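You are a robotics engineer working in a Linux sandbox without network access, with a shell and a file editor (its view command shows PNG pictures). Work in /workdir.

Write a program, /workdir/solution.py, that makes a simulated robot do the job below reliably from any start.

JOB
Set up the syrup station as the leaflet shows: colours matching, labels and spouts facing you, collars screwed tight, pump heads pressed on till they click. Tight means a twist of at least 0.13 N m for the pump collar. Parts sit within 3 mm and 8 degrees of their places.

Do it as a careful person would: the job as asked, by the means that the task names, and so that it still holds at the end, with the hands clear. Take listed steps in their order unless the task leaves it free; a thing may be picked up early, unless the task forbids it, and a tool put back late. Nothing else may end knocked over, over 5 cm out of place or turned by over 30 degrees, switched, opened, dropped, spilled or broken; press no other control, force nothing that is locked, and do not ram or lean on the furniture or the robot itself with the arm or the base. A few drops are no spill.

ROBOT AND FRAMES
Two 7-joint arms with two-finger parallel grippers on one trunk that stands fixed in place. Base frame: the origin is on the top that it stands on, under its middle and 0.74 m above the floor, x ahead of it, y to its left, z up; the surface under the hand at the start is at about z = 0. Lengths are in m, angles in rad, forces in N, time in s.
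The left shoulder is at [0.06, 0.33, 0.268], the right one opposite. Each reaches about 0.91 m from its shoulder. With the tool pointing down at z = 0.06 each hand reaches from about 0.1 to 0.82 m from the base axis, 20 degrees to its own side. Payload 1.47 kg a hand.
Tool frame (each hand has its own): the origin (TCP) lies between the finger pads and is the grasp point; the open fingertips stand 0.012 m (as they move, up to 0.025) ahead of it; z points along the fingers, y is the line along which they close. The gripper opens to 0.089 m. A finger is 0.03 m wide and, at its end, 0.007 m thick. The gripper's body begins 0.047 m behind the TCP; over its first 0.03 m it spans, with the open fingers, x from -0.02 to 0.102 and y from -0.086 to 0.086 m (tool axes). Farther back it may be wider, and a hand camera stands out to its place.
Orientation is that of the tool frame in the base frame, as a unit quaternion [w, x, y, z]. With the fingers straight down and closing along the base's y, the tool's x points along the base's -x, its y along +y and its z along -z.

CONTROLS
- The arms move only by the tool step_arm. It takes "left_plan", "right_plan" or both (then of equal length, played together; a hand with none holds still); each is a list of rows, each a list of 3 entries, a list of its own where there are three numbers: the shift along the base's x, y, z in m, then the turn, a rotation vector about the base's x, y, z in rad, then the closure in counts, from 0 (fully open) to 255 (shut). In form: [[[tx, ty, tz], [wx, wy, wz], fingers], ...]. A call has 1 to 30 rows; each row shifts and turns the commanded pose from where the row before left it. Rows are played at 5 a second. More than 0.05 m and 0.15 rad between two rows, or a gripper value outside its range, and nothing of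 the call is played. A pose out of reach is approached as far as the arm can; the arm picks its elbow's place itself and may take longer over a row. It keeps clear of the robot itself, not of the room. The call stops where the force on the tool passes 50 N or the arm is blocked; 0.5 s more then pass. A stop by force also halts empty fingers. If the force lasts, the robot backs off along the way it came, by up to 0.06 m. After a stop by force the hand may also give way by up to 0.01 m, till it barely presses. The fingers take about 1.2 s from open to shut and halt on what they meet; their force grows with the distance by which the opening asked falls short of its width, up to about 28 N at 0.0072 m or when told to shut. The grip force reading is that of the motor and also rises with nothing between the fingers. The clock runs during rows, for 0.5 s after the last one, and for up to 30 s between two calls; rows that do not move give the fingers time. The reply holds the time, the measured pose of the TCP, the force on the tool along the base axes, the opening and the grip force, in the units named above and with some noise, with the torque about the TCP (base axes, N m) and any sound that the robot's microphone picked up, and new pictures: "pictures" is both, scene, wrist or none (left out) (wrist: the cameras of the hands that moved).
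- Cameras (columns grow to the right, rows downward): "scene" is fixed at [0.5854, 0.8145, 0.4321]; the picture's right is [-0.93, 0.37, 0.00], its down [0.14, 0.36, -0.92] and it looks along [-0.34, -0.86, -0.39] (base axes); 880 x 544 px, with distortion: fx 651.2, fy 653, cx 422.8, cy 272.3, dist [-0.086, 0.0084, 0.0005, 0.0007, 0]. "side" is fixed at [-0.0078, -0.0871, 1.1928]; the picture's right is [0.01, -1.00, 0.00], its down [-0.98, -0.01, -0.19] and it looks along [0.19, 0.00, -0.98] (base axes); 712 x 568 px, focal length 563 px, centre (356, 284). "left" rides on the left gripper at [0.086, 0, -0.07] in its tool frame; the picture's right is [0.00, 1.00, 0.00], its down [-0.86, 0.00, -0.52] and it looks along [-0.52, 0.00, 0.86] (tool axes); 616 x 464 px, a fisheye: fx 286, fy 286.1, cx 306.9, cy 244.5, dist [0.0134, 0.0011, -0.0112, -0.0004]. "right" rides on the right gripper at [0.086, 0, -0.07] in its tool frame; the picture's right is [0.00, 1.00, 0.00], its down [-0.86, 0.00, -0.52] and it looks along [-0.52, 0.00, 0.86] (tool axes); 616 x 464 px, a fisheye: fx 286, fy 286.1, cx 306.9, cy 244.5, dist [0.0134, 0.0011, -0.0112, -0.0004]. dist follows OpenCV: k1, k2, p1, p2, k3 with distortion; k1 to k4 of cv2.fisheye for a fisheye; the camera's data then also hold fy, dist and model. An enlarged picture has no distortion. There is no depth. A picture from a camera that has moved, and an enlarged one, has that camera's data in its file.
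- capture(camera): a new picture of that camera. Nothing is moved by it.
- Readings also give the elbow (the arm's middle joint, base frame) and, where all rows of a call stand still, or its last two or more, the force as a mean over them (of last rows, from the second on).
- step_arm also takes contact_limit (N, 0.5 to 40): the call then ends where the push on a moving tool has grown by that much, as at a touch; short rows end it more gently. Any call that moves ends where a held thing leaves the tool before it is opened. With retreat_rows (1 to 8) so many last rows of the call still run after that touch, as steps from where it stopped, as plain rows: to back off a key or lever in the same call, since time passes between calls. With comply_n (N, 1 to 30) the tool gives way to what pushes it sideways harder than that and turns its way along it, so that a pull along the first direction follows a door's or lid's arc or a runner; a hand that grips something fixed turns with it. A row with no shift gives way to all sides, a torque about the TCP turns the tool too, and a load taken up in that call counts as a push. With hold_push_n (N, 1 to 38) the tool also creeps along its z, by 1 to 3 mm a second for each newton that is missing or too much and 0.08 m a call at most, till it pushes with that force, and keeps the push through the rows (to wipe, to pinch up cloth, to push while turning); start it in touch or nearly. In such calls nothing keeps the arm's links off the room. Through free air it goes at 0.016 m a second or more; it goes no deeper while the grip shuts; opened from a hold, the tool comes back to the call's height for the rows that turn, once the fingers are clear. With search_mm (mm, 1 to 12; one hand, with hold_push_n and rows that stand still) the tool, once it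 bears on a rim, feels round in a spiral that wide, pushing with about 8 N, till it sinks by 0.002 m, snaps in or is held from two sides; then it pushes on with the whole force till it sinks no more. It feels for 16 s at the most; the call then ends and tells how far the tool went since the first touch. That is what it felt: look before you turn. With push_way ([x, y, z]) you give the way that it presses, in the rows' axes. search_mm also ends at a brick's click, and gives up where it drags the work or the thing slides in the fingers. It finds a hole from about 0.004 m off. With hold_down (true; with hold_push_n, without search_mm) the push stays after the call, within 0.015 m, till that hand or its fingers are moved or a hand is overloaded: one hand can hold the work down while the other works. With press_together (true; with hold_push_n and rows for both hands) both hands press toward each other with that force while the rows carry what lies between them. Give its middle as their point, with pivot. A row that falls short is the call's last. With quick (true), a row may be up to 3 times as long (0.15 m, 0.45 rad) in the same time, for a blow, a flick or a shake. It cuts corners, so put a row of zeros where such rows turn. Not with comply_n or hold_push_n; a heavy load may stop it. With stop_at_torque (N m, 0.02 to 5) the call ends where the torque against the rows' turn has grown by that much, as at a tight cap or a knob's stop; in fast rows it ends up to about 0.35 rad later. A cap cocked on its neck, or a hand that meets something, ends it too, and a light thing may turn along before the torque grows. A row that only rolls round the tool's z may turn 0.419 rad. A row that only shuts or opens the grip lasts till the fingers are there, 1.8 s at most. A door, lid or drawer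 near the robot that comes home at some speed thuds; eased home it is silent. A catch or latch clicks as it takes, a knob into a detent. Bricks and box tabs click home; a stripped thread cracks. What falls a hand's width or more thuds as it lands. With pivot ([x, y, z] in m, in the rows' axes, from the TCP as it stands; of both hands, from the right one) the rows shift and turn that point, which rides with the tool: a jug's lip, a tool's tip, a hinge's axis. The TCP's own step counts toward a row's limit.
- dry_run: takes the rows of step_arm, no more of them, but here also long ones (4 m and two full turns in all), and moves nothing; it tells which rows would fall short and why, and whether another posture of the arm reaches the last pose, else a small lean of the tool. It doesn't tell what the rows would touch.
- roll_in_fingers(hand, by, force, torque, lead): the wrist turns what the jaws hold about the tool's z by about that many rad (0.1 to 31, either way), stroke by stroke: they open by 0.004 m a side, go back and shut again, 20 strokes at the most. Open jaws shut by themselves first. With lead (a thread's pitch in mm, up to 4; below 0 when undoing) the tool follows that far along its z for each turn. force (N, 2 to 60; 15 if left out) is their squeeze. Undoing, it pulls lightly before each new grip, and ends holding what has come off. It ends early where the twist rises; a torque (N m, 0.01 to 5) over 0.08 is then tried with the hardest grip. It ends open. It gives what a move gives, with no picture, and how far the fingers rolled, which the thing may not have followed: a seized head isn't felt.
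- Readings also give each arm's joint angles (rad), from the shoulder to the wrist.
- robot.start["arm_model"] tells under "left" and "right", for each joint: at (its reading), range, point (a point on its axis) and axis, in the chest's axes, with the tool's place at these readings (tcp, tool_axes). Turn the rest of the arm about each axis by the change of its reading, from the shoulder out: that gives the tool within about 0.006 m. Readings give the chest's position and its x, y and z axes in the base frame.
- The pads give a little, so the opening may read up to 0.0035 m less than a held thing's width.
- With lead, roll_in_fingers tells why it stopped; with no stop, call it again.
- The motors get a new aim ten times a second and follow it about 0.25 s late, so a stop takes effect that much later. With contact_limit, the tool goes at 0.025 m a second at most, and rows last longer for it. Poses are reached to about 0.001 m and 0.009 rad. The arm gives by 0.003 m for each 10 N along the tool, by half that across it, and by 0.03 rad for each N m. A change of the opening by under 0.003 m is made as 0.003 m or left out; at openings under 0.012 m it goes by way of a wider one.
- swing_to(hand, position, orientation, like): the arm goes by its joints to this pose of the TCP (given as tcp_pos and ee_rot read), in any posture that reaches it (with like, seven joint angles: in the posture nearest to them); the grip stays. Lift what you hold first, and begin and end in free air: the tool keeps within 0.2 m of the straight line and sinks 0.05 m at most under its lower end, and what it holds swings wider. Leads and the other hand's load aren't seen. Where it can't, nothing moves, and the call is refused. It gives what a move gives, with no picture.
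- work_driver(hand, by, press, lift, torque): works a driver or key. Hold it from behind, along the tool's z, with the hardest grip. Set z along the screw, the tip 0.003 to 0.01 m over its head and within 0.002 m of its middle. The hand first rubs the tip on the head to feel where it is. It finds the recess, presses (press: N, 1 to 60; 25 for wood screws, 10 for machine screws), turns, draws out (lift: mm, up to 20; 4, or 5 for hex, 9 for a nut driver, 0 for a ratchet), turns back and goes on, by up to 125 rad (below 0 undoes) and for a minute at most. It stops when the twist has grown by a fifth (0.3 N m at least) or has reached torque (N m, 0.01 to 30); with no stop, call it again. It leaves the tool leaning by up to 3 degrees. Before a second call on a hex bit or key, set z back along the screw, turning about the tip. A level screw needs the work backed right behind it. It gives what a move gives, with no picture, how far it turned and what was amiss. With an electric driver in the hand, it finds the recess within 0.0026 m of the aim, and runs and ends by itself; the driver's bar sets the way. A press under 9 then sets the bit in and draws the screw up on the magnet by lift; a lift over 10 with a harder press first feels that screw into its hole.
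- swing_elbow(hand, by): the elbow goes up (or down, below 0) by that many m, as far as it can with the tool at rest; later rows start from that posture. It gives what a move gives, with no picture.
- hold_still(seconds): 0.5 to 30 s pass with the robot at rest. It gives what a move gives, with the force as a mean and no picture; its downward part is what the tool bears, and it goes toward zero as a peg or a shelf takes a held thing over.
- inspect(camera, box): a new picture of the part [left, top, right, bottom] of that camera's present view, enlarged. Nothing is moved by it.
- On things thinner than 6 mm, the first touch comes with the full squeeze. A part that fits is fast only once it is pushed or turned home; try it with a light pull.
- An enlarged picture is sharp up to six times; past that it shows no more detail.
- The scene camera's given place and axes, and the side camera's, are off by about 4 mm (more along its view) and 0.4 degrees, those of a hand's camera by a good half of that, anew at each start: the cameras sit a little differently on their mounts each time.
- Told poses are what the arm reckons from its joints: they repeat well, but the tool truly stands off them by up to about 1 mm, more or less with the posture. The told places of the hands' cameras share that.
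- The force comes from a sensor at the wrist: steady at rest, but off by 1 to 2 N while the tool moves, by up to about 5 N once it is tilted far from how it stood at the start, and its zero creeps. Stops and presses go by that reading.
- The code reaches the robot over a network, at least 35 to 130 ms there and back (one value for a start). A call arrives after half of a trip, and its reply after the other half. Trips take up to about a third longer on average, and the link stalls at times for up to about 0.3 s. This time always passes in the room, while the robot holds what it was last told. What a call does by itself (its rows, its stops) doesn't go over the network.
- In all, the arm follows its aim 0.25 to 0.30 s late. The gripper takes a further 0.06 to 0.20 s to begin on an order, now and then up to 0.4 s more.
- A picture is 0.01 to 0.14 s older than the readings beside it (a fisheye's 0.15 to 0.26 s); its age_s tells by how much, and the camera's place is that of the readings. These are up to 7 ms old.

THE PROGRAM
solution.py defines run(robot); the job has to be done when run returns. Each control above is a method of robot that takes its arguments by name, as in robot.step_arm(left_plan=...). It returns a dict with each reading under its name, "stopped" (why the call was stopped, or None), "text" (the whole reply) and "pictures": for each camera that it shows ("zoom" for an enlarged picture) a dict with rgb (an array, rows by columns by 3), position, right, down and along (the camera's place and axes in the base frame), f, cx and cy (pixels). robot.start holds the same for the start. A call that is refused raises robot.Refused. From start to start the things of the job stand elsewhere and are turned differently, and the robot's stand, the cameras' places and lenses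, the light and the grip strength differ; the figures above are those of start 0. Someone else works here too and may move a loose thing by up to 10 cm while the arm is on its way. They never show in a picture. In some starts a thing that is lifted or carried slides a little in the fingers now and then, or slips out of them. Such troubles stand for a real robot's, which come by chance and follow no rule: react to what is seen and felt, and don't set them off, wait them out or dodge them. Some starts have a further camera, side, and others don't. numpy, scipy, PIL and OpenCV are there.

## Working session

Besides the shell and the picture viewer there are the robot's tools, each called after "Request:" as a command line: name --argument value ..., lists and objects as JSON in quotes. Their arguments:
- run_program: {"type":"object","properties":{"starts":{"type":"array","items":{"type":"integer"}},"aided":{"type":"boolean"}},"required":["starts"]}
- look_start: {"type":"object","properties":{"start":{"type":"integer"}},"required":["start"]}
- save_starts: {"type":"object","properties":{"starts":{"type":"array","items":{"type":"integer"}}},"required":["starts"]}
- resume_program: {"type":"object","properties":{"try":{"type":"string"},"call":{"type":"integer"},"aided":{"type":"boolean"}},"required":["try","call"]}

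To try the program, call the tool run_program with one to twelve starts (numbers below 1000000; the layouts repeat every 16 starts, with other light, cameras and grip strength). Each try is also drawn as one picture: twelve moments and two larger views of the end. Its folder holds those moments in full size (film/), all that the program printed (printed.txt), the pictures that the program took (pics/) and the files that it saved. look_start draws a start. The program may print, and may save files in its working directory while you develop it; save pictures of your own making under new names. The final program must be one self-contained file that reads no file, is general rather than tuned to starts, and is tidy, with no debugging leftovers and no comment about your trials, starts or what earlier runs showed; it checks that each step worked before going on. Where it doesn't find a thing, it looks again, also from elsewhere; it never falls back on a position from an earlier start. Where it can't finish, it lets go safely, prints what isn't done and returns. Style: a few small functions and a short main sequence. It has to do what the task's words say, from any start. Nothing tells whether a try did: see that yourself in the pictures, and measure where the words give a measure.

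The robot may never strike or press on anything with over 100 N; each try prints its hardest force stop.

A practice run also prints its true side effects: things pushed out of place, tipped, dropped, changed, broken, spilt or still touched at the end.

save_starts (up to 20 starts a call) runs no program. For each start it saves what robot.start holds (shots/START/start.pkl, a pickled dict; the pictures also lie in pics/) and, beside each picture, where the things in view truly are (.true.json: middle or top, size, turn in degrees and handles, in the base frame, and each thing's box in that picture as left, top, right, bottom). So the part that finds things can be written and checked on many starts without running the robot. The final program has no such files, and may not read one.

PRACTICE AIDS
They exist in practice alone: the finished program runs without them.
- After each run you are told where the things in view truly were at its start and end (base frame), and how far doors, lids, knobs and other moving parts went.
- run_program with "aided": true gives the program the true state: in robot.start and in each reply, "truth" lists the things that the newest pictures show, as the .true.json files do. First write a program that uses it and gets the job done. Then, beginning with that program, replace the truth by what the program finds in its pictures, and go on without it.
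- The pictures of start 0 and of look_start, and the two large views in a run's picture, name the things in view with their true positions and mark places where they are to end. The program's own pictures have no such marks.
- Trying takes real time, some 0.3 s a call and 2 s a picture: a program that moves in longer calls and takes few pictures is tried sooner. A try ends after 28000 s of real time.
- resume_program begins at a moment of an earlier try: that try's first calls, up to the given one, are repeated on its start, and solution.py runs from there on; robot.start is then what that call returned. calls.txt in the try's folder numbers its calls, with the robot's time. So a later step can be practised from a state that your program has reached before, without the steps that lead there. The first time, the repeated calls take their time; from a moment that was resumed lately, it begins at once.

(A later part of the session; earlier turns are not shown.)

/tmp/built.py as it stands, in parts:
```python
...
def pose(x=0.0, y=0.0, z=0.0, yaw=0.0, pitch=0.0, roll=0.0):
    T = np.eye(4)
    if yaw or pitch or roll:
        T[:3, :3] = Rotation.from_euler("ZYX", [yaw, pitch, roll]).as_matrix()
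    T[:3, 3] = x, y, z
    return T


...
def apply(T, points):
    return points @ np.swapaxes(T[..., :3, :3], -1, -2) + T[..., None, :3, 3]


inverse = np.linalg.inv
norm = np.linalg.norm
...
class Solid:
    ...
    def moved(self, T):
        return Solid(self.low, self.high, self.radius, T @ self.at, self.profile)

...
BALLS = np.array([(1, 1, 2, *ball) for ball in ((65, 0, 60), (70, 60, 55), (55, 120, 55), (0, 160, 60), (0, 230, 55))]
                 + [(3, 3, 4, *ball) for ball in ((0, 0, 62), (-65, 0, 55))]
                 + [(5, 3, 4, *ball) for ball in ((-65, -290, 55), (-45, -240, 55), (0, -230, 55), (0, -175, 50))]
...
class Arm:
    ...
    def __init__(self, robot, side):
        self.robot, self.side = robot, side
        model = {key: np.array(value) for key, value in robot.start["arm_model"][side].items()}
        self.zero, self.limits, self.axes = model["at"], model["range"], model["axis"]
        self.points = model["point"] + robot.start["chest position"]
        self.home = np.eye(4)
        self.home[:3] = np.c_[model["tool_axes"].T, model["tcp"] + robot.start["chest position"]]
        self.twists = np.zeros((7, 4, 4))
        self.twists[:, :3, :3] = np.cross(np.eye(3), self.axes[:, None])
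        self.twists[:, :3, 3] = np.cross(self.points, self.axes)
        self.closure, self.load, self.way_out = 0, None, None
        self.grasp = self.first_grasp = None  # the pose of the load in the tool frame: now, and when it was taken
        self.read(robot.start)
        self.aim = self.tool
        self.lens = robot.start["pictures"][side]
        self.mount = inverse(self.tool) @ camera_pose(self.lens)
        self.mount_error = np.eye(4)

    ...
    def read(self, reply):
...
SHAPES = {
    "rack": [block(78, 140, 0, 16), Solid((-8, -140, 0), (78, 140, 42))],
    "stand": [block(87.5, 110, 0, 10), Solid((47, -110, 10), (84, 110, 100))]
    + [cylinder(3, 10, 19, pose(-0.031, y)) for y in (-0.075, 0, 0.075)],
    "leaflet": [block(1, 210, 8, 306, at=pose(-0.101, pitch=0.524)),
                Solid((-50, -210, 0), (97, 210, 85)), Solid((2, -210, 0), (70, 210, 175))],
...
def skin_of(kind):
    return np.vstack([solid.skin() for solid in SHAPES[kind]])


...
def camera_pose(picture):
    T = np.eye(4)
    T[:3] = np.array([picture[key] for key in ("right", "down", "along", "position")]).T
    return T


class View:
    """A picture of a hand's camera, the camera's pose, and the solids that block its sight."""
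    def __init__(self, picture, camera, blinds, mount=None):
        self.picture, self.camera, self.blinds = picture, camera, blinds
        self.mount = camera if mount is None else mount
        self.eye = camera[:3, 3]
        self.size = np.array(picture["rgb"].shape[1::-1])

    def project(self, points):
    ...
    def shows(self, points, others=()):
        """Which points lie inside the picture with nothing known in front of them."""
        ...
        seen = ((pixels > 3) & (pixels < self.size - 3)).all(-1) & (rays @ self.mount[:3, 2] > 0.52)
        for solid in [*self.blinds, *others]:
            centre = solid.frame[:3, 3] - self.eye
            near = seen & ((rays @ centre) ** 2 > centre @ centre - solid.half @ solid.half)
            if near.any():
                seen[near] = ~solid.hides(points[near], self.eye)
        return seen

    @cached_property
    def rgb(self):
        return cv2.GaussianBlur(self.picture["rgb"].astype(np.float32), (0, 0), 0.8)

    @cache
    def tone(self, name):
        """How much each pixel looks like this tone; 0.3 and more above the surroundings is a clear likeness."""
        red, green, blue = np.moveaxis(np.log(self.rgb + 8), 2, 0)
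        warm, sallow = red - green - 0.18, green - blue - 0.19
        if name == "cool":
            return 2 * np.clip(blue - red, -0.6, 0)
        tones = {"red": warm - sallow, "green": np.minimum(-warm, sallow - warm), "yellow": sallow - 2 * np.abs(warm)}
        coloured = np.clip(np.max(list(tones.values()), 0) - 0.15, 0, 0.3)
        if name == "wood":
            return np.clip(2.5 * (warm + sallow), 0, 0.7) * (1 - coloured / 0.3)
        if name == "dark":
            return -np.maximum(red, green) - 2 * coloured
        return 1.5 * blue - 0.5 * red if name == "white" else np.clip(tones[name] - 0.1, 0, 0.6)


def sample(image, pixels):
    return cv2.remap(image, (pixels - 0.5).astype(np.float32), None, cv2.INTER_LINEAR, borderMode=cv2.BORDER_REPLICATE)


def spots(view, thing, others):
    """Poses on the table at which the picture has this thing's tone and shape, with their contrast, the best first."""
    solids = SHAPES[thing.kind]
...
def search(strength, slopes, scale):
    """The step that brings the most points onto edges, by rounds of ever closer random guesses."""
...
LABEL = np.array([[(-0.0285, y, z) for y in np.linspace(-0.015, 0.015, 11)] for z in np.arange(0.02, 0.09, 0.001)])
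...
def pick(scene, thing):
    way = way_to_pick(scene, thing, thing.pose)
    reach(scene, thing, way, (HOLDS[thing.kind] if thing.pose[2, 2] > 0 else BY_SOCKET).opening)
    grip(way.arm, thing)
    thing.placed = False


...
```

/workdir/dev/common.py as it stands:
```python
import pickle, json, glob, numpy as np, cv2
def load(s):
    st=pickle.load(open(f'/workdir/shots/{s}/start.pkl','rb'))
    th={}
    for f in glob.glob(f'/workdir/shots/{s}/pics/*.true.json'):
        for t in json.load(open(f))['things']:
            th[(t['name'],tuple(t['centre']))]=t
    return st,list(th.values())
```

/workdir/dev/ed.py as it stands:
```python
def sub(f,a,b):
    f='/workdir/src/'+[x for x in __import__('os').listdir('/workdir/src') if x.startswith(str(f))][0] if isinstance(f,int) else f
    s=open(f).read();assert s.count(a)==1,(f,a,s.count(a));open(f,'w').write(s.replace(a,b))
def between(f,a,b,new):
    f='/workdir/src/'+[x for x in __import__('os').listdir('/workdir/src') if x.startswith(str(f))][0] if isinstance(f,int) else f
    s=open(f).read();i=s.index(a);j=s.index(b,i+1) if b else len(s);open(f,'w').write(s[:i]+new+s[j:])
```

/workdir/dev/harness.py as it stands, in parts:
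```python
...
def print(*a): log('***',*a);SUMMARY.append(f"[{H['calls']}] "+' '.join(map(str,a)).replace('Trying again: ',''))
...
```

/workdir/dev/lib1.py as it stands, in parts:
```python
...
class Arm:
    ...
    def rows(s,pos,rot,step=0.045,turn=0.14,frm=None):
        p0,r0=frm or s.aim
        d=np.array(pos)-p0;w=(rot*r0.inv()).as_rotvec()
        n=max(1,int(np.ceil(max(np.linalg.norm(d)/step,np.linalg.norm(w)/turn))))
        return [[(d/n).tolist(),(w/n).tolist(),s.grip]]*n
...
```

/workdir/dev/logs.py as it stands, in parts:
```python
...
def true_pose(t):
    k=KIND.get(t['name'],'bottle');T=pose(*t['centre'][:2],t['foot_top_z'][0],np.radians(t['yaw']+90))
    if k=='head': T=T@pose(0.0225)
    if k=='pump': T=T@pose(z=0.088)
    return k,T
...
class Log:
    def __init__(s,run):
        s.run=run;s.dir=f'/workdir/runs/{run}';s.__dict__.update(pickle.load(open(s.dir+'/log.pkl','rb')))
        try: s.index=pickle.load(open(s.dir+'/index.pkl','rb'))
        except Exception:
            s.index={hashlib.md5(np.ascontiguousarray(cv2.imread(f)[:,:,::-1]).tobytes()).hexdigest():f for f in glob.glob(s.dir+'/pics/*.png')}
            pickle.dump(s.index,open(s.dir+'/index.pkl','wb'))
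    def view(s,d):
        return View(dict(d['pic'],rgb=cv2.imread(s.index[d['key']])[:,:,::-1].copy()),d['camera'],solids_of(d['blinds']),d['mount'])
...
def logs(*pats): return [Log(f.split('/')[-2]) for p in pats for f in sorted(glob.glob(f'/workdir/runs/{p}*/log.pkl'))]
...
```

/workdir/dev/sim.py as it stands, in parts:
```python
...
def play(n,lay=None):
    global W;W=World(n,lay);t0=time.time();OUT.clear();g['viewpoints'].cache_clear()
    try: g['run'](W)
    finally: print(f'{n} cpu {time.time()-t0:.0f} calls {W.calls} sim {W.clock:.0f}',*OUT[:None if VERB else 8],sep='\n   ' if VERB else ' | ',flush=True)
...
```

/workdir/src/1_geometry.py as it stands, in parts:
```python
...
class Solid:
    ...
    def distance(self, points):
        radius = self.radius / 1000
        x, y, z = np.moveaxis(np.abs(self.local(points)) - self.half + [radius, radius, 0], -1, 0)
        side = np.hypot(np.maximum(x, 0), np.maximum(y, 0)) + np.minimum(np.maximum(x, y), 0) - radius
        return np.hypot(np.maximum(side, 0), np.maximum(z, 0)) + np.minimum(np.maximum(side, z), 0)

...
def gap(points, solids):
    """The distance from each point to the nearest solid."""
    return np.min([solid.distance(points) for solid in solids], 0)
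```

View /workdir/dev/t.png

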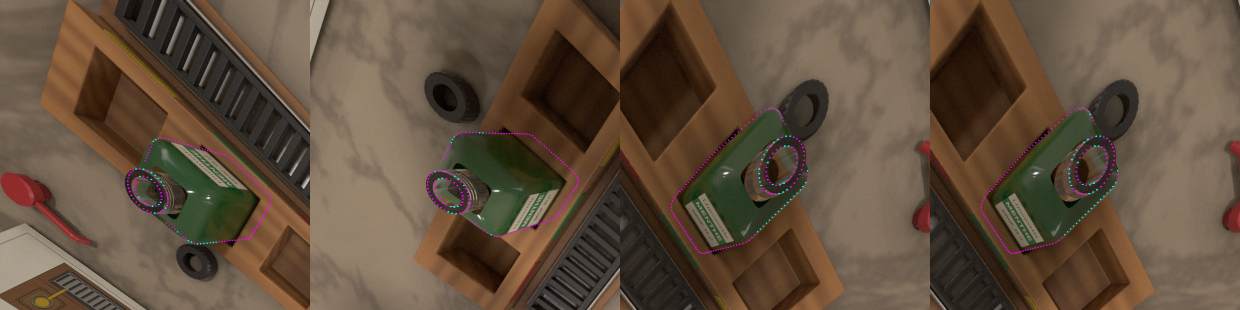

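```bash
. /workdir/dev/env; cd /workdir; cat > dev/t_label.py <<'E'
"""collects label faces from logs into /tmp/faces.pkl: (is label, cos, rgb samples with pose noise, name)"""
import sys,json;sys.path.insert(0,'/workdir/dev')
from logs import *
R=[];rng=np.random.default_rng(0)
G=np.array([[(-0.0285, y, z) for y in np.linspace(-0.015, 0.015, 11)] for z in np.arange(0.02, 0.10, 0.001)])
for L in logs(*sys.argv[1:]):
  files=sorted(glob.glob(L.dir+'/pics/*.png'),key=lambda f:int(f.split('/')[-1].split('_')[0]))
  for e in L.events:
    w=L.view(e['view']);i=files.index(L.index[e['view']['key']]);vs=[]
    for f in files[i+1:]:
        if 'zoom' not in f: break
        p={k:np.array(v) for k,v in json.load(open(f[:-3]+'json')).items()};p['rgb']=cv2.imread(f)[:,:,::-1].copy()
        vs.append(View(p,w.camera@inverse(camera_pose(w.picture))@camera_pose(p),w.blinds,w.camera))
    B=[(true_pose(t)[1],t['name'][6:10]) for t in e['truth'] if 'bottle' in t['name'] and not t['tilt']]
    oth=lambda T:[s.moved(U) for t in e['truth'] for k,U in [true_pose(t)] if norm(U-T)>1e-6 for s in SHAPES[k]]
    for T,nm in B:
        for v in vs:
            u=v.project(apply(T,skin_of('bottle')))
            if norm((u.min(0)+u.max(0))/2-308)>40 or np.ptp(u,axis=0).max()<300: continue
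            for turn in np.arange(4)*np.pi/2:
                face=T@pose(yaw=turn);ray=v.eye-apply(face,LABEL[40])[5];c=-ray@face[:3,0]/norm(ray)
                if c>.27 and v.shows(apply(face,LABEL[15::10,::2]),oth(T)).mean()>.85:
                    P=[v.project(apply(face@pose(*rng.normal(0,.0012,2),0,rng.normal(0,.04)),G)) for _ in range(12)]
                    R.append((turn==0,c,np.array([sample(v.tone('white'),p) for p in P]),np.array([sample(v.tone(dict(gren='red',mint='green',lemo='yellow')[nm]),p) for p in P]),f"{L.run}:{e['call']} {nm} z{T[2,3]*1e3:.0f}"))
    if hasattr(View.tone,'cache_clear'): View.tone.cache_clear()
pickle.dump(R,open('/tmp/faces.pkl','wb'));print(len(R),sum(r[0] for r in R))
E
python dev/t_label.py 018 019 020; cat > /tmp/lab.py <<'E'
import pickle,numpy as np
R=pickle.load(open('/tmp/faces.pkl','rb'));med=np.median
def var(rows,mode):
    out=[]
    for k in range(16):
        bands=min(med(rows[k+10:k+24]),med(rows[k+43:k+54]));below=rows[k:k+5].mean();mid=med(rows[k+28:k+39]);above=rows[k+59:k+64].mean()
        out.append(bands-dict(A=max(below,mid),B=mid,C=max(min(below,above),mid),D=max(above,mid))[mode])
    return max(out)
for nm,f in dict(white=lambda r:r[2],mix=lambda r:r[2]-r[3],col=lambda r:-r[3]).items():
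  for mode in 'ABCD':
    X=np.array([[var(med(w,axis=1),mode) for w in f(r)] for r in R]);lab=np.array([r[0] for r in R])
    print(nm,mode,'label',np.percentile(X[lab],[0,2,10,50]).round(2),'plain',np.percentile(X[~lab],[50,90,98,100]).round(2))
E
python /tmp/lab.py
```

```text
144 24
white A label [0.05 0.14 0.24 0.53] plain [-0.08  0.05  0.27  0.56]
white B label [0.05 0.14 0.24 0.53] plain [-0.01  0.18  0.57  0.92]
white C label [0.05 0.14 0.24 0.53] plain [-0.04  0.09  0.3   0.56]
white D label [0.05 0.14 0.24 0.53] plain [-0.08  0.04  0.26  0.37]
mix A label [0.13 0.28 0.4  0.84] plain [-0.14  0.06  0.27  0.6 ]
mix B label [0.13 0.28 0.4  0.85] plain [-0.03  0.22  0.67  0.92]
mix C label [0.13 0.28 0.4  0.85] plain [-0.05  0.12  0.38  0.6 ]
mix D label [0.13 0.28 0.4  0.85] plain [-0.11  0.07  0.35  0.53]
col A label [0.   0.   0.03 0.26] plain [-0.04  0.    0.04  0.11]
col B label [0.06 0.09 0.16 0.36] plain [0.   0.06 0.13 0.21]
col C label [0.05 0.09 0.14 0.34] plain [0.   0.04 0.11 0.17]
col D label [0.03 0.09 0.14 0.34] plain [0.   0.03 0.11 0.17]
```

```bash
. /workdir/dev/env; cd /workdir; cat >> /tmp/lab.py <<'E'
import cv2
X=np.array([[var(med(w,axis=1),'A') for w in r[2]] for r in R]);lab=np.array([r[0] for r in R])
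a=[i for i in np.argsort(X.min(1)) if lab[i]][:10];b=[i for i in np.argsort(-X.max(1)) if not lab[i]][:10]
rows=[]
for s,pick in((a,np.argmin),(b,np.argmax)):
    ims=[]
    for i in s:
        j=pick(X[i]);w=R[i][2][j];c=R[i][3][j];print(R[i][0],'%.2f %.2f'%(R[i][1],X[i,j]),R[i][4])
        im=np.hstack([np.clip((w-w.min())*200,0,255),np.full((80,1),255),c*400,np.full((80,3),128)])[::-1]
        ims.append(cv2.resize(im.astype(np.uint8),None,fx=4,fy=3,interpolation=0))
    rows.append(np.hstack(ims))
cv2.imwrite('/workdir/dev/t.png',np.vstack(rows))
E
python /tmp/lab.py | tail -20
```

```text
True 0.29 0.05 018_start0:454 mint z0
True 0.48 0.10 019_start4:359 mint z164
True 0.28 0.12 019_start4:334 mint z10
True 0.30 0.12 018_start0:254 mint z0
True 0.49 0.14 020_start4:49 mint z0
True 0.49 0.14 019_start14:343 mint z66
True 0.38 0.15 019_start4:348 mint z10
True 0.32 0.19 018_start0:75 mint z0
True 0.48 0.19 019_start14:339 mint z166
True 0.40 0.20 018_start14:383 mint z10
False 0.86 0.56 020_start4:436 gren z166
False 0.86 0.37 020_start4:445 gren z67
False 0.86 0.36 020_start4:440 gren z68
False 0.48 0.29 020_start4:245 mint z165
False 0.48 0.22 019_start0:184 gren z164
False 0.48 0.19 019_start0:188 gren z66
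False 0.42 0.18 020_start4:74 lemo z0
False 0.53 0.17 018_start1:51 gren z0
False 0.80 0.16 019_start4:547 gren z0
False 0.49 0.16 019_start14:246 lemo z165
```

View /workdir/dev/t.png

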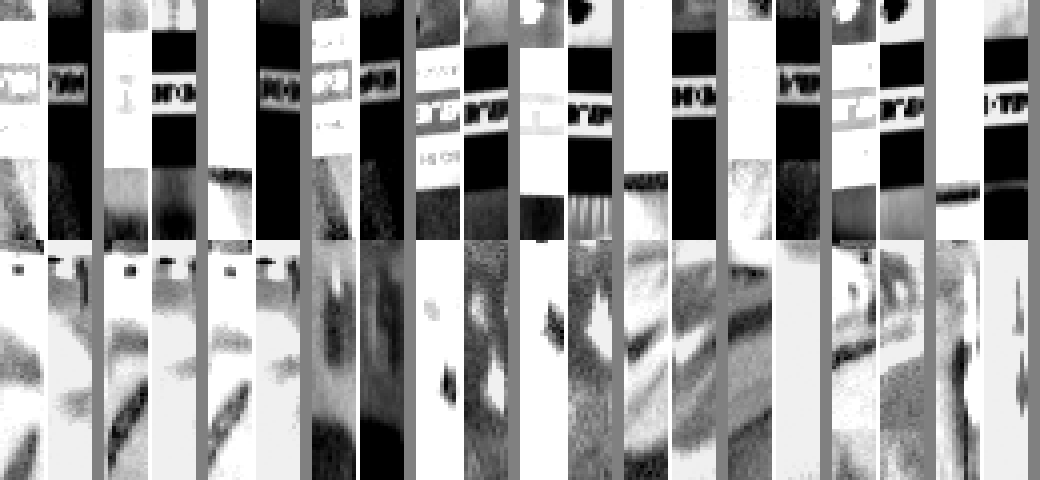

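```bash
. /workdir/dev/env; cd /workdir; cat > /tmp/lab.py <<'E'
import pickle,numpy as np
R=[r for r in pickle.load(open('/tmp/faces.pkl','rb'))];med=np.median;pc=np.percentile
lab=np.array([r[0] for r in R]);rest=np.array([int(r[4].split('z')[-1])<=10 for r in R]);print(lab.sum(),(lab&rest).sum(),(~lab&rest).sum())
def var(w,p,q,mode):
    out=[]
    for k in range(0,16,2):
        bands=min(pc(w[k+10:k+24],q),pc(w[k+43:k+54],q));below=w[k:k+5].mean();mid=pc(w[k+26:k+41],p)
        out.append(bands-dict(A=max(below,mid),B=mid)[mode])
    return max(out)
for nm,f in dict(white=lambda r:r[2],mix=lambda r:r[2]-r[3],mix2=lambda r:r[2]-2*r[3]).items():
  for p,q,mode in ((15,30,'A'),(25,30,'A'),(15,15,'A'),(15,15,'B'),(25,10,'B')):
    X=np.array([[var(w,p,q,mode) for w in f(r)[:6]] for r in R])
    print(nm,p,q,mode,'label',pc(X[lab],[0,2,10,50]).round(2),'plain',pc(X[~lab&rest],[50,90,98,100]).round(2),'held',X[~lab&~rest].max().round(2))
E
python /tmp/lab.py
```

```text
24 20 96
white 15 30 A label [0.09 0.29 0.53 0.78] plain [-0.1   0.02  0.19  0.43] held 0.42
white 25 30 A label [-0.01  0.2   0.5   0.76] plain [-0.13  0.    0.15  0.31] held 0.42
white 15 15 A label [-0.29 -0.01  0.4   0.61] plain [-0.17 -0.04  0.11  0.34] held 0.36
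white 15 15 B label [-0.29 -0.    0.41  0.61] plain [-0.04  0.16  0.42  0.61] held 0.98
white 25 10 B label [-0.4  -0.2   0.22  0.48] plain [-0.12  0.06  0.21  0.41] held 0.67
mix 15 30 A label [0.03 0.38 0.76 1.36] plain [-0.2  -0.02  0.26  0.64] held 0.43
mix 25 30 A label [-0.05  0.38  0.75  1.34] plain [-0.22 -0.05  0.17  0.42] held 0.43
mix 15 15 A label [-0.29 -0.17  0.59  1.19] plain [-0.29 -0.08  0.13  0.54] held 0.37
mix 15 15 B label [-0.04  0.03  0.8   1.2 ] plain [-0.05  0.19  0.59  0.69] held 1.34
mix 25 10 B label [-0.37 -0.22  0.6   1.06] plain [-0.12  0.08  0.32  0.43] held 0.85
mix2 15 30 A label [-0.22  0.42  0.83  1.94] plain [-0.27 -0.    0.32  0.87] held 0.44
mix2 25 30 A label [-0.26  0.42  0.83  1.91] plain [-0.3  -0.05  0.2   0.53] held 0.44
mix2 15 15 A label [-0.57 -0.51  0.65  1.76] plain [-0.39 -0.1   0.18  0.74] held 0.37
mix2 15 15 B label [-0.08  0.06  1.17  1.8 ] plain [-0.07  0.3   0.75  0.84] held 1.7
mix2 25 10 B label [-0.48 -0.38  0.96  1.65] plain [-0.15  0.11  0.38  0.5 ] held 1.0
```

```bash
. /workdir/dev/env; cd /workdir; dev/lg 020_start3 185 232 200 | head -24; ls runs/020_start3/pics | grep png | sort -n | tail -32 | head -12 | tr '\n' ' '; python - <<'E'
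import cv2,numpy as np,glob
fs=sorted(glob.glob('runs/020_start3/pics/*.png'),key=lambda f:int(f.split('/')[-1].split('_')[0]))[-2:]
print(fs);ims=[cv2.imread(f) for f in fs];ims=[cv2.resize(np.clip(255*(im/255.)**.7,0,255).astype(np.uint8),(im.shape[1]*464//im.shape[0],464)) for im in ims]
cv2.imwrite('dev/t.png',np.hstack(ims))
E
```

```text
[186 229s] scan locate r pan ok 0.79 at [163.2 367.5 0. ] moved [-0.3 1.1 0. ] err [-0.8 0.5 0. ] 0.4deg 
[186 229s] go_over pan r c6.0 pitch14 sw-0.5 sh11 at [186.8 288. 32.4]
[189 236s] dry_run stopped: None [] right hand would fall short: row 9 (row 9: the arm would meet the robot's body; short by 0.017 m and 0.0 rad; no clear posture reaches the last pose from here; it d
[189 236s] *** Trying again: the right hand can't get down to the pan
[189 236s] ==== advance pan 7
[189 236s] go_over pan l c7.0 pitch23 sw0.0 sh0 at [188.5 448.8 33.3]
[205 294s] reach locate l pan ok 0.76 at [163.4 366.4 0. ] moved [ 0.3 -1.1 0. ] err [-0.6 -0.6 0. ] -0.1deg 
[209 299s] grip -> width 2.9
[211 302s] ==== advance pan 7
[214 304s] load pan 0.04 0.26 0.31 0.39 0.22 0.00 0.13 0.04 shift [0. 0. 0.] turn [0. 0. 0.] width 3.2 err [ 0.5 -5.3 61. ] 0.0deg tilt 17 !!
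[214 304s] *** Trying again: the pan can't be made out between the jaws
[214 304s] ==== advance pan 7
[217 305s] load pan 0.06 0.28 0.26 0.40 0.23 0.14 0.15 0.06 shift [0. 0. 0.] turn [0. 0. 0.] width 3.2 err [ 0.5 -5.3 61.1] 0.0deg tilt 17 !!
[217 305s] *** Trying again: the pan can't be made out between the jaws
[217 305s] ==== advance pan 7
[220 306s] load pan 0.04 0.23 0.25 0.44 0.18 0.00 0.14 0.04 shift [0. 0. 0.] turn [0. 0. 0.] width 3.2 err [ 0.5 -5.3 61. ] 0.0deg tilt 17 !!
[220 306s] *** Trying again: the pan can't be made out between the jaws
[220 306s] ==== advance pan 7
[223 308s] load pan 0.04 0.22 0.23 0.36 0.21 0.41 0.15 0.04 shift [0. 0. 0.] turn [0. 0. 0.] width 3.2 err [ 0.5 -5.3 61.1] 0.0deg tilt 17 !!
[223 308s] *** Trying again: the pan can't be made out between the jaws
[223 308s] ==== advance pan 7
[226 309s] load pan 0.05 0.34 0.31 0.35 0.28 0.38 0.19 0.05 shift [0. 0. 0.] turn [0. 0. 0.] width 3.2 err [ 0.5 -5.3 61.1] 0.0deg tilt 17 !!
[226 309s] *** Trying again: the pan can't be made out between the jaws
[226 309s] ==== advance pan 7
236_left.png 237_zoom.png 245_left.png 246_zoom.png 248_left.png 249_zoom.png 251_left.png 252_zoom.png 255_left.png 256_zoom.png 258_left.png 259_zoom.png ['runs/020_start3/pics/288_left.png', 'runs/020_start3/pics/289_zoom.png']
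```

View /workdir/dev/t.png

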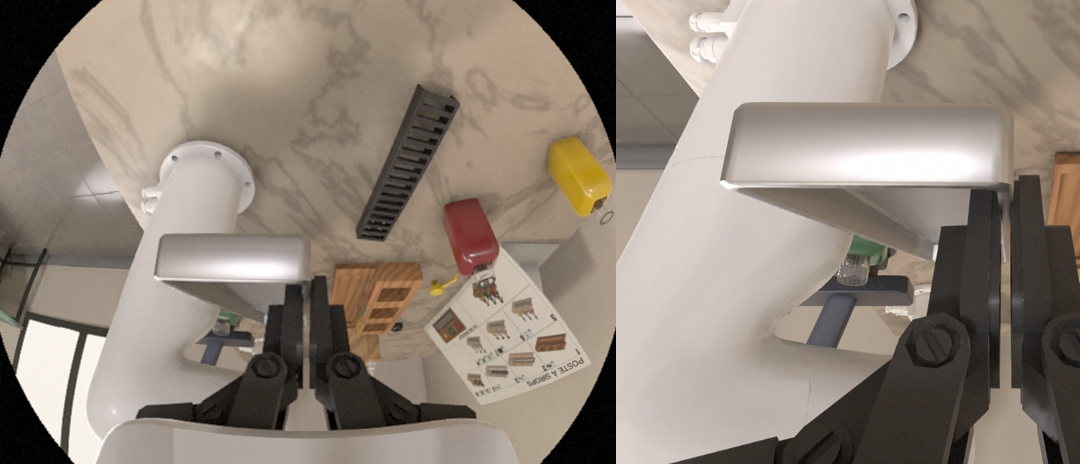

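```bash
. /workdir/dev/env; cd /workdir; mkdir -p bak && cp -r src bak/src_020
python - <<'E'
import sys;sys.path.insert(0,'dev')
from ed import *
# --- 1 geometry
sub(1,'''    return np.min([solid.distance(points) for solid in solids], 0)


''','''    return np.min([solid.distance(points) for solid in solids], 0)
''') if open('src/1_geometry.py').read().endswith('0)\n\n\n\n\n') and 0 else None
# --- 2 arm: larger elbow
sub(2,'((0, 0, 62), (-65, 0, 55))','((0, 0, 80), (-65, 0, 55))')
sub(2,'''        self.closure, self.load, self.way_out = 0, None, None
''','''        self.closure, self.way_out = 0, None
        self.load, self.rest, self.patience = None, None, 0  # what it holds, how that lay, and the setbacks it may have
''')
# --- 4 view: tones kept by the view
between(4,'''    @cached_property
    def rgb''','def sample(','''    @cached_property
    def rgb(self):
        return cv2.GaussianBlur(self.picture["rgb"].astype(np.float32), (0, 0), 0.8)

    def tone(self, name):
        if name not in self.tones:
            self.tones[name] = likeness(self.rgb, name)
        return self.tones[name]


def likeness(rgb, tone):
    """How much each pixel looks like this tone; 0.3 and more above the surroundings is a clear likeness."""
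    red, green, blue = np.moveaxis(np.log(rgb + 8), 2, 0)
    warm, sallow = red - green - 0.18, green - blue - 0.19
    if tone == "cool":
        return 2 * np.clip(blue - red, -0.6, 0)
    hues = {"red": warm - sallow, "green": np.minimum(-warm, sallow - warm), "yellow": sallow - 2 * np.abs(warm)}
    coloured = np.clip(np.max(list(hues.values()), 0) - 0.15, 0, 0.3)
    if tone == "wood":
        return np.clip(2.5 * (warm + sallow), 0, 0.7) * (1 - coloured / 0.3)
    if tone == "dark":
        return -np.maximum(red, green) - 2 * coloured
    return 1.5 * blue - 0.5 * red if tone == "white" else np.clip(hues[tone] - 0.1, 0, 0.6)


''')
sub(4,'self.picture, self.camera, self.blinds = picture, camera, blinds','self.picture, self.camera, self.blinds, self.tones = picture, camera, blinds, {}')
E
tail -c 200 src/1_geometry.py | cat -A | tail -6; cat dev/fake.py; grep -n "tilt" shots/4/pics/*scene*.true.json | head -3; python - <<'E'
import json,glob
d=json.load(open(glob.glob('/workdir/shots/4/**/*side*.true.json',recursive=True)[0] if glob.glob('/workdir/shots/4/**/*side*.true.json',recursive=True) else glob.glob('/workdir/shots/4/**/*scene*.true.json',recursive=True)[0]))
t=d if isinstance(d,list) else list(d.values())[0]
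print([x for x in t if 'head' in x['name']][:3])
E
```

```text
$
def gap(points, solids):$
    """The distance from each point to the nearest solid."""$
    return np.min([solid.distance(points) for solid in solids], 0)$
$
$
"""Kinematic stand-in for the robot, for testing planning logic offline."""
import sys,glob,pickle,numpy as np
sys.path.insert(0,'/workdir/dev')
from common import load
from scipy.spatial.transform import Rotation
def module(*extra):
    g={};src=''.join(open(f).read() for f in sorted(glob.glob('/workdir/src/[0-9]*.py'))+list(extra))
    open('/tmp/built.py','w').write(src)
    exec(compile(src,'/tmp/built.py','exec'),g);return g
class Fake:
    class Refused(Exception): pass
    def __init__(s,g,n,things=None):
        s.g=g;st,th=load(n%16);s.things=things or th;s.start=dict(st,truth=s.things)
        s.arms={k:g['Arm'](s,k) for k in('left','right')};s.q={k:a.joints.copy() for k,a in s.arms.items()};s.w={'left':.0888,'right':.0888};s.calls=0;s.path=0
    def reply(s,**k):
        r=dict(stopped=None,text='',truth=s.things,pictures={},time=0.);s.calls+=1
        for n,a in s.arms.items():
            T=a.forward(s.q[n][None])[0][0]
            r[n+'_tcp_pos']=T[:3,3];r[n+'_ee_rot']=np.roll(Rotation.from_matrix(T[:3,:3]).as_quat(),1);r[n+'_joint angles']=s.q[n].copy();r[n+'_gripper_width']=s.w[n];r[n+'_contact_force']=[0,0,0]
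        return dict(r,**k)
    def hold_still(s,seconds): return s.reply()
    def swing_to(s,hand,position,orientation,like):
        s.path+=np.abs(np.array(like)-s.q[hand]).max();s.q[hand]=np.array(like);return s.reply()
    def dry_run(s,**k): return dict(text='every row is in reach')
    def step_arm(s,**k):
        for n,a in s.arms.items():
            if n+'_plan' not in k: continue
            T=a.forward(s.q[n][None])[0][0]
            for d,w,c in k[n+'_plan']:
                T[:3,3]+=d;T[:3,:3]=Rotation.from_rotvec(w).as_matrix()@T[:3,:3];s.w[n]=.0888*(1-c/255)
            s.q[n]=a.solve(T[None],s.q[n][None])[0][0]
        return s.reply()
    def capture(s,camera):
        if camera not in s.arms: return s.reply()
        a=s.arms[camera];C=a.forward(s.q[camera][None])[0][0]@a.mount
        return s.reply(pictures={camera:dict(a.lens,right=C[:3,0],down=C[:3,1],along=C[:3,2],position=C[:3,3])})
    def inspect(s,camera,box): return s.reply(pictures={'zoom':{}})
1:{"time_s": 0.0, "things": [{"name": "drip pan", "centre": [0.164, 0.232, 0.008], "size": [0.24, 0.052, 0.016], "yaw": 94.0, "tilt": 0, "foot_top_z": [0.0, 0.016], "box": [410, 196, 459, 252]}, {"name": "drip grate", "centre": [0.352, 0.275, 0.01], "size": [0.232, 0.044, 0.02], "yaw": 57.0, "tilt": 0, "foot_top_z": [0.0, 0.02], "box": [480, 202, 556, 249]}, {"name": "small grenadine bottle", "centre": [0.226, 0.442, 0.061], "size": [0.056, 0.056, 0.122], "yaw": -153.0, "tilt": 0, "foot_top_z": [0.0, 0.122], "box": [473, 140, 501, 196]}, {"name": "syrup pump", "centre": [0.327, -0.322, 0.076], "size": [0.027, 0.027, 0.127], "yaw": -95.0, "tilt": 0, "foot_top_z": [0.012, 0.139], "box": [421, 339, 443, 374]}, {"name": "small mint bottle", "centre": [0.442, 0.1, 0.061], "size": [0.056, 0.056, 0.122], "yaw":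 -4.0, "tilt": 0, "foot_top_z": [0.0, 0.122], "box": [543, 224, 572, 284]}, {"name": "syrup pump", "centre": [0.32, -0.397, 0.076], "size": [0.027, 0.027, 0.127], "yaw": -95.0, "tilt": 0, "foot_top_z": [0.012, 0.139], "box": [393, 378, 417, 416]}, {"name": "small lemon bottle", "centre": [0.043, 0.178, 0.061], "size": [0.056, 0.056, 0.122], "yaw": -106.0, "tilt": 0, "foot_top_z": [0.0, 0.122], "box": [355, 172, 391, 235]}, {"name": "syrup pump", "centre": [0.313, -0.471, 0.076], "size": [0.027, 0.027, 0.127], "yaw": -95.0, "tilt": 0, "foot_top_z": [0.012, 0.139], "box": [361, 426, 388, 467]}, {"name": "pump collar", "centre": [0.432, -0.054, 0.009], "size": [0.036, 0.036, 0.017], "yaw": -127.0, "tilt": 0, "foot_top_z": [0.0, 0.017], "box": [531, 309, 554, 330]}, {"name": "pump head", "centre": [0.489, -0.179, 0.014], "size": [0.028, 0.073, 0.027], "yaw": 169.0, "tilt": 0, "foot_top_z": [0.0, 0.027], "box": [557, 356, 581, 393]}, {"name": "pump collar", "centre": [0.192, -0.179, 0.009], "size": [0.036, 0.036, 0.017], "yaw": 16.0, "tilt": 0, "foot_top_z": [0.0, 0.017], "box": [364, 326, 388, 348]}, {"name": "pump head", "centre": [0.44, -0.355, 0.014], "size": [0.028, 0.073, 0.027], "yaw": 2.0, "tilt": 0, "foot_top_z": [0.0, 0.027], "box": [505, 430, 529, 483]}, {"name": "pump collar", "centre": [0.11, -0.113, 0.009], "size": [0.036, 0.036, 0.017], "yaw": 132.0, "tilt": 0, "foot_top_z": [0.0, 0.017], "box": [334, 295, 356, 315]}, {"name": "pump head", "centre": [0.22, -0.236, 0.014], "size": [0.028, 0.073, 0.027], "yaw": -109.0, "tilt": 180, "foot_top_z": [0.0, 0.027], "box": [357, 344, 399, 374]}, {"name": "pump stand", "centre": [0.255, -0.391, 0.05], "size": [0.22, 0.175, 0.1], "yaw": -95.0, "tilt": 0, "foot_top_z": [0.0, 0.1], "box": [244, 348, 457, 551]}, {"name": "syrup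 rack", "centre": [0.312, -0.05, 0.021], "size": [0.28, 0.156, 0.042], "yaw": -90.0, "tilt": 0, "foot_top_z": [0.0, 0.042], "box": [399, 248, 533, 369]}]}Traceback (most recent call last):
  File "<stdin>", line 4, in <module>
TypeError: 'float' object is not iterable
```

```bash
. /workdir/dev/env; cd /workdir; python - <<'E'
import re,glob,collections,numpy as np
D=collections.defaultdict(lambda:([],[]))
for f in glob.glob('runs/019_*/log.txt')+glob.glob('runs/020_*/log.txt'):
    for l in open(f):
        m=re.search(r'(\w+) locate \w (?:\w+ )?(\w+) (ok|NO) ([\d.]+) at .*err \[(.*?)\] (?:(-?[\d.]+)deg)?',l)
        if not m: continue
        e=np.linalg.norm([float(x) for x in m[5].split()]);a=abs(float(m[6] or 0))
        D[m[2],m[1]][int(e>6 or a>8)].append(float(m[4]))
np.set_printoptions(precision=2)
for k in sorted(D): g,b=D[k];print(k,len(g),np.percentile(g,[0,5,25,50]) if g else '','bad',sorted(b)[::-1][:8])
E
```

```text
('bottle', 'check') 17 [0.69 0.76 0.81 0.83] bad [0.36]
('bottle', 'line_up') 6 [0.76 0.76 0.81 0.94] bad []
('bottle', 'reach') 21 [0.6  0.62 0.7  0.74] bad [0.61, 0.53, 0.52, 0.52, 0.52, 0.51, 0.5, 0.47]
('bottle', 'review') 2 [0.68 0.69 0.71 0.74] bad [0.55, 0.55, 0.51, 0.29]
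('bottle', 'scan') 60 [0.57 0.6  0.66 0.77] bad [0.54, 0.49, 0.48, 0.47, 0.43, 0.42, 0.39, 0.32]
('collar', 'check') 3 [0.87 0.87 0.88 0.88] bad []
('collar', 'reach') 6 [0.83 0.84 0.89 0.94] bad [0.01]
('collar', 'review') 1 [0.54 0.54 0.54 0.54] bad []
('collar', 'scan') 81 [0.42 0.67 0.84 0.92] bad [0.99, 0.45, 0.41, 0.33, 0.32, 0.31, 0.27, 0.14]
('grate', 'check') 2 [0.7  0.7  0.72 0.74] bad [0.41]
('grate', 'reach') 11 [0.63 0.64 0.67 0.68] bad [0.72]
('grate', 'scan') 15 [0.46 0.66 0.77 0.8 ] bad [0.74, 0.56, 0.55, 0.54, 0.53, 0.52, 0.5, 0.46]
('head', 'check') 6 [0.83 0.83 0.84 0.86] bad []
('head', 'reach') 5 [0.85 0.85 0.86 0.87] bad [0.96]
('head', 'scan') 65 [0.68 0.79 0.84 0.86] bad [0.99, 0.99, 0.98, 0.96, 0.92, 0.92, 0.9, 0.85]
('leaflet', 'scan') 8 [0.57 0.58 0.6  0.61] bad [0.9, 0.89, 0.48, 0.47]
('pan', 'check') 3 [0.69 0.7  0.73 0.77] bad [0.84]
('pan', 'reach') 14 [0.7  0.74 0.85 0.85] bad [0.0]
('pan', 'scan') 17 [0.63 0.71 0.79 0.9 ] bad [0.5]
('pump', 'check') 3 [0.74 0.74 0.75 0.76] bad []
('pump', 'line_up') 6 [0.74 0.74 0.75 0.76] bad []
('pump', 'reach') 4 [0.8  0.81 0.84 0.85] bad []
('pump', 'scan') 42 [0.53 0.61 0.78 0.83] bad []
('rack', 'line_up') 49 [0.42 0.68 0.76 0.82] bad []
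('rack', 'reach') 12 [0.61 0.65 0.77 0.83] bad []
('rack', 'scan') 12 [0.44 0.45 0.54 0.7 ] bad []
('stand', 'scan') 2 [0.5  0.5  0.51 0.52] bad []
```

```bash
. /workdir/dev/env; cd /workdir; grep -E "locate . \w+ bottle" runs/019_*/log.txt runs/020_*/log.txt | grep -E " -?[0-9][0-9]\.[0-9]deg" | sed 's/  */ /g;s/runs.//;s/.log.txt//' | cut -c1-150; grep -E "locate . \w+ head" runs/020_*/log.txt | grep -E "ok 0.9[2-9]" | grep '!!' | sed 's/  */ /g;s/runs.//;s/.log.txt//' | cut -c1-150 | head -4;  grep -E "line_up locate . rack" runs/019_*/log.txt runs/020_*/log.txt | grep -E " 0\.[45]" | sed 's/  */ /g;s/runs.//;s/.log.txt//' | cut -c1-150
```

```text
019_start0:[52 70s] scan locate r red bottle NO 0.31 at [548.7 224.7 0. ] moved [-0. 1.6 0. ] err [-4.3 0.7 0. ] 32.7deg !!
019_start14:[45 54s] scan locate l red bottle ok 0.47 at [394.1 516.5 0. ] moved [-0.1 0.4 0. ] err [1.1 0.5 0. ] 30.0deg 
019_start14:[47 54s] scan locate l green bottle ok 0.49 at [456.4 407.5 0. ] moved [-0. 0.2 0. ] err [1.4 0.5 0. ] -24.3deg 
019_start14:[126 166s] review locate l red bottle NO 0.29 at [398.5 516.1 0. ] moved [ 4.4 -0.3 0. ] err [5.5 0.1 0. ] 27.5deg !!
019_start14:[189 253s] review locate l green bottle ok 0.51 at [455.9 406.8 0. ] moved [-0.5 -0.7 0. ] err [ 0.9 -0.2 0. ] -23.7deg 
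019_start14:[220 295s] reach locate l green bottle ok 0.50 at [454. 409. 0.] moved [-2. 2.2 0. ] err [-1. 2. 0.] -23.6deg 
019_start14:[279 373s] reach locate l green bottle ok 0.52 at [459.2 408.1 0. ] moved [ 5.6 -1.9 -1.6] err [-0.8 1.1 0. ] -13.7deg 
019_start14:[295 397s] reach locate l green bottle ok 0.53 at [461.7 406.2 0. ] moved [ 1.9 -1.9 -1.7] err [ 0.7 -0.8 0. ] -10.3deg 
019_start3:[72 93s] scan locate l green bottle NO 0.31 at [ 66.3 115.8 0. ] moved [-8.9 0.3 0. ] err [27.3 9.8 0. ] 14.3deg !!
019_start4:[50 70s] scan locate r green bottle NO 0.42 at [442.7 99.5 0. ] moved [-0.4 -0.3 0. ] err [ 0.7 -0.5 0. ] 38.5deg 
019_start4:[477 758s] scan locate r yellow bottle ok 0.54 at [ 41.1 179.4 0. ] moved [-0.2 -0. 0. ] err [-1.9 1.4 0. ] -30.5deg 
019_start4:[526 840s] review locate r yellow bottle ok 0.55 at [ 43.1 178.5 0. ] moved [ 2. -0.9 0. ] err [0.1 0.5 0. ] -30.1deg 
019_start4:[530 848s] reach locate r yellow bottle ok 0.52 at [ 44.1 179.4 0. ] moved [1. 0.9 0. ] err [1.1 1.4 0. ] -30.0deg 
019_start4:[587 925s] review locate r yellow bottle ok 0.55 at [ 43. 178.4 0. ] moved [-0.7 -0.9 -0.1] err [ 0. -0.6 0. ] -28.9deg 
019_start4:[591 933s] reach locate r yellow bottle ok 0.52 at [ 43.9 179.3 0. ] moved [0.9 0.9 0. ] err [0.9 0.3 0. ] -29.2deg 
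020_start4:[50 70s] scan locate r green bottle NO 0.43 at [437.2 96. 0. ] moved [-4.8 -5. 0. ] err [-4.8 -4. 0. ] -12.7deg !!
020_start4:[224 398s] reach locate l red bottle ok 0.61 at [220.5 437.8 0. ] moved [-2.8 -5. 0. ] err [-5.5 -4.2 0. ] 29.0deg !!
020_start5:[716 1353s] reach locate r green bottle ok 0.47 at [412.1 142.2 0. ] moved [ -4.3 -3.5 -10. ] err [ -1.9 -2.8 -10. ] 27.0deg !!
020_start5:[1114 2134s] scan locate l yellow bottle NO 0.32 at [573.3 555.3 0. ] moved [-0. 2.4 0. ] err [-17.7 -22.7 0. ] -17.0deg tilt 90 !!
020_start4:[55 70s] scan locate r yellow head ok 0.99 at [ 198.3 -230.1 27. ] moved [ 0.6 0.7 -0. ] err [-43. 13.2 27. ] -179.9deg tilt 180 !!
020_start4:[333 531s] scan locate l yellow head ok 0.98 at [ 198.7 -230.2 27. ] moved [-0.1 1.3 -0. ] err [-42.6 13.1 27. ] -179.8deg tilt 180 !!
020_start4:[944 2085s] reach locate l yellow head ok 0.96 at [ 197.9 -228.3 27. ] moved [-0.8 2. 0. ] err [-43.4 15.1 27. ] 179.7deg tilt 180 !!
020_start9:[367 673s] scan locate l red head ok 0.92 at [234.1 33.6 0. ] moved [-0.3 0.2 0. ] err [ -4.3 6.3 -10. ] -0.3deg !!
019_start0:[271 376s] line_up locate l rack ok 0.83 at [311.2 -48.8 0. ] moved [-0.7 0.2 0. ] err [-0.8 1.2 0. ] 0.4deg 
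019_start3:[206 333s] line_up locate l rack ok 0.88 at [314.1 1.3 0. ] moved [-0.3 0.4 0. ] err [2.1 1.3 0. ] -0.3deg 
019_start4:[117 169s] line_up locate r rack ok 0.68 at [314.3 -51.3 0. ] moved [ 2.8 -1. 0. ] err [ 2.3 -1.3 0. ] 0.4deg 
019_start4:[121 171s] line_up locate r rack ok 0.67 at [314.1 -51.9 0. ] moved [-0.1 -0.5 0. ] err [ 2.1 -1.9 0. ] 0.4deg 
019_start4:[155 237s] line_up locate r rack ok 0.80 at [312.4 -53.7 0. ] moved [-1.7 -1.8 0. ] err [ 0.4 -0.7 0. ] 0.2deg 
019_start4:[564 898s] line_up locate r rack ok 0.42 at [310.7 -53.6 0. ] moved [-1.4 -0.2 0. ] err [-1.3 -0.6 0. ] 0.1deg 
020_start0:[170 284s] line_up locate r rack ok 0.87 at [312.5 -50.1 0. ] moved [ 0.2 -1.5 0. ] err [ 0.5 -0.1 0. ] 0.0deg 
020_start1:[92 130s] line_up locate l rack ok 0.75 at [397.9 167.7 0. ] moved [ 0.4 -0.5 0. ] err [ 0.9 -0.3 0. ] 0.2deg 
020_start1:[144 213s] line_up locate l rack ok 0.86 at [397.8 168.1 0. ] moved [1.2 0.5 0. ] err [0.8 0.1 0. ] 0.2deg 
020_start4:[184 294s] line_up locate r rack ok 0.90 at [312.4 -50.6 0. ] moved [ 0.7 -1.3 0. ] err [ 0.4 -0.6 0. ] 0.3deg 
020_start4:[250 440s] line_up locate l rack ok 0.81 at [310.9 -50.4 0. ] moved [-1.1 -0.7 0. ] err [-1.1 -0.4 0. ] 0.5deg 
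020_start4:[442 729s] line_up locate l rack ok 0.75 at [312.5 -51.5 0. ] moved [ 2.8 -1.4 0. ] err [ 0.5 -1.5 0. ] 0.1deg 
020_start5:[91 131s] line_up locate l rack ok 0.76 at [397.4 167.9 0. ] moved [0.1 0.2 0. ] err [ 0.4 -0.1 0. ] -0.3deg 
020_start7:[166 269s] line_up locate r rack ok 0.82 at [312.2 -49.3 0. ] moved [ 0.4 -0. 0. ] err [0.2 0.7 0. ] 0.2deg 
020_start9:[238 419s] line_up locate r rack ok 0.71 at [312.4 250.5 0. ] moved [-0.9 0.4 0. ] err [0.4 0.5 0. ] 0.3deg 
```

```bash
. /workdir/dev/env; cd /workdir; grep -hE "PUSH|seat ->|proud" runs/020_start4/log.txt runs/020_start9/log.txt | sed 's/  */ /g;s/array//g;s/cpu.*//;s/the commanded pose is now the measured one//' | cut -c1-250 | sed -n '7,60p' | grep -v "PUSH None"
```

```text
[253 449s] seat -> tool-target [-0.2 0.7 0.9] force [-0.8 0.2 -2.9] 
[395 656s] seat -> tool-target [-1.1 0.4 1.1] force [ 1.3 0.4 -6. ] 
[451 761s] PUSH 7 5 [([343.9, 39.6, 102.5])] ["left joints allow a turn about the tool's z of: [4.363, -1.745]", 'the left tool went since the first touch: [-0.0037, -0.0015, 0.0]'] [([4.2, 2.3, 1.8])]
[451 761s] seat -> tool-target [-3.8 -2.3 -0.6] force [4.2 2.3 1.8] 
[499 832s] seat -> tool-target [ 0.8 -0.3 -0. ] force [-0.8 0.9 4.4] 
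[544 910s] seat -> tool-target [0.7 0.2 0.1] force [ 0.4 -0.2 0.2] 
[584 973s] seat -> tool-target [ 0.2 -0.7 0.3] force [0.1 0.6 0.5] 
[626 1084s] PUSH 7 5 [([343.7, 40.5, 154.1])] ["left joints allow a turn about the tool's z of: [3.142, -2.967]", 'the left tool went since the first touch: [-0.0011, 0.0025, -0.005]', 'stopped in row 1 (left hand): it sank and bears again, or is hel
[626 1084s] seat -> tool-target [-0.5 1.7 1.3] force [-1.5 -0.8 1.3] 
[690 1414s] PUSH 7 5 [([347.5, -46.2, 154.6])] ["left joints allow a turn about the tool's z of: [2.793, -3.142]", 'the left tool went since the first touch: [0.0025, 0.0026, 0.0002]'] [([-4.3, -2.9, 4.2])]
[690 1414s] seat -> tool-target [2.8 2.5 1.8] force [-4.3 -2.9 4.2] 
[773 1650s] PUSH 7 5 [([ 345.8, -132.9, 153.6])] ["left joints allow a turn about the tool's z of: [2.967, -3.491]", 'the left tool went since the first touch: [-0.0002, 0.005, -0.0049]'] [([-1.5, -5.4, 7.3])]
[773 1650s] seat -> tool-target [0.4 4.2 1. ] force [-1.5 -5.4 7.3] 
[831 1812s] PUSH 14 5 [([341.8, 38.7, 203.9])] ["right joints allow a turn about the tool's z of: [4.887, -1.047]", 'the right tool went since the first touch: [-0.0039, 0.0004, -0.0021]'] [([ 2.6, -1.8, 7.4])]
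[831 1812s] seat -> tool-target [-3.6 0.2 -2.7] force [ 2.6 -1.8 7.4] 
[855 1852s] proud -> red head 5.1 force [-0.9 0.1 0.7] 
[856 1854s] PUSH 12 None [([345.5, 39.2, 216.9])] ["left joints allow a turn about the tool's z of: [2.793, -3.316]"] [([-2.8, 2.8, 11.9])]
[857 1857s] PUSH 22 None [([346.3, 38.5, 216.4])] ["left joints allow a turn about the tool's z of: [2.793, -3.316]"] [([-4.7, 4.2, 21.7])]
[858 1859s] PUSH 30 None [([346.8, 37.5, 211.8])] ["left joints allow a turn about the tool's z of: [2.793, -3.316]", 'heard: snap'] [([-6.3, 6. , 30.6])]
[860 1868s] proud -> red head -0.7 force [-1.1 0.2 0.7] 
[901 1950s] PUSH 14 5 [([343.4, -53.6, 202.9])] ["right joints allow a turn about the tool's z of: [1.92, -4.189]", 'the right tool went since the first touch: [-0.002, -0.0051, -0.0026]'] [([3. , 1.8, 6.8])]
[901 1950s] seat -> tool-target [-1.9 -4.7 -3.7] force [3. 1.8 6.8] 
[925 2049s] proud -> green head 3.9 force [-0.6 -0.5 0.7] 
[926 2052s] PUSH 12 None [([345.9, -50.4, 216. ])] ["left joints allow a turn about the tool's z of: [2.967, -3.142]"] [([-3.2, 2.5, 13.2])]
[927 2054s] PUSH 22 None [([346.1, -51.4, 211.8])] ["left joints allow a turn about the tool's z of: [2.967, -3.142]", 'heard: snap'] [([-3.9, 3.9, 22.4])]
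[929 2062s] proud -> green head -0.4 force [-0.8 -0.2 0.9] 
[982 2173s] PUSH 14 5 [([ 341.7, -137.9, 203.4])] ["right joints allow a turn about the tool's z of: [6.283, -0.524]", 'the right tool went since the first touch: [-0.0051, -0.0007, -0.0025]'] [([3.1, 1.9, 7.9])]
[982 2173s] seat -> tool-target [-4.7 -0.6 -3.4] force [3.1 1.9 7.9] 
[1007 2218s] proud -> yellow head 4.6 force [-0.9 0. 0.8] 
[1008 2221s] PUSH 12 None [([ 346.1, -138.7, 216.4])] ["left joints allow a turn about the tool's z of: [3.142, -3.142]"] [([-2.9, 2.4, 11.6])]
[1009 2223s] PUSH 22 None [([ 346.4, -140.5, 216.1])] ["left joints allow a turn about the tool's z of: [3.142, -3.142]"] [([-4.5, 3.8, 21.9])]
[1010 2226s] PUSH 30 None [([ 346.6, -141.1, 212. ])] ["left joints allow a turn about the tool's z of: [3.142, -3.142]", 'heard: snap'] [([-7.2, 6.6, 30.3])]
[1012 2232s] proud -> yellow head -0.3 force [-0.8 -0.1 0.8] 
[103 131s] seat -> tool-target [0.2 1.2 1.8] force [ 0.3 -0.4 -0.3] 
[126 176s] proud -> pan 5.6 force [-0.8 -0.2 0.4] 
[127 193s] PUSH 6 3 [([266.6, 250.4, 38.7])] ["right joints allow a turn about the tool's z of: [3.316, -3.665]", 'the right tool went since the first touch: [-0.0023, -0.0006, -0.004]'] [([ 1.8, -1.2, 6.4])]
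[129 196s] proud -> pan 1.7 force [-0.2 -0.2 0.7] 
[241 424s] seat -> tool-target [-0.2 0.4 2.8] force [-0.5 -0.3 0.4] 
[257 456s] proud -> grate -0.5 force [-0.4 -0.1 0.8] 
[294 541s] PUSH 7 5 [([339.6, 334.8, 101.3])] ["left joints allow a turn about the tool's z of: [2.269, -4.887]", 'the left tool went since the first touch: [-0.0076, 0.0018, -0.0012]'] [([ 2.3, -1.3, 3.6])]
[294 541s] seat -> tool-target [-7.7 3.5 -2.6] force [ 2.3 -1.3 3.6] 
```

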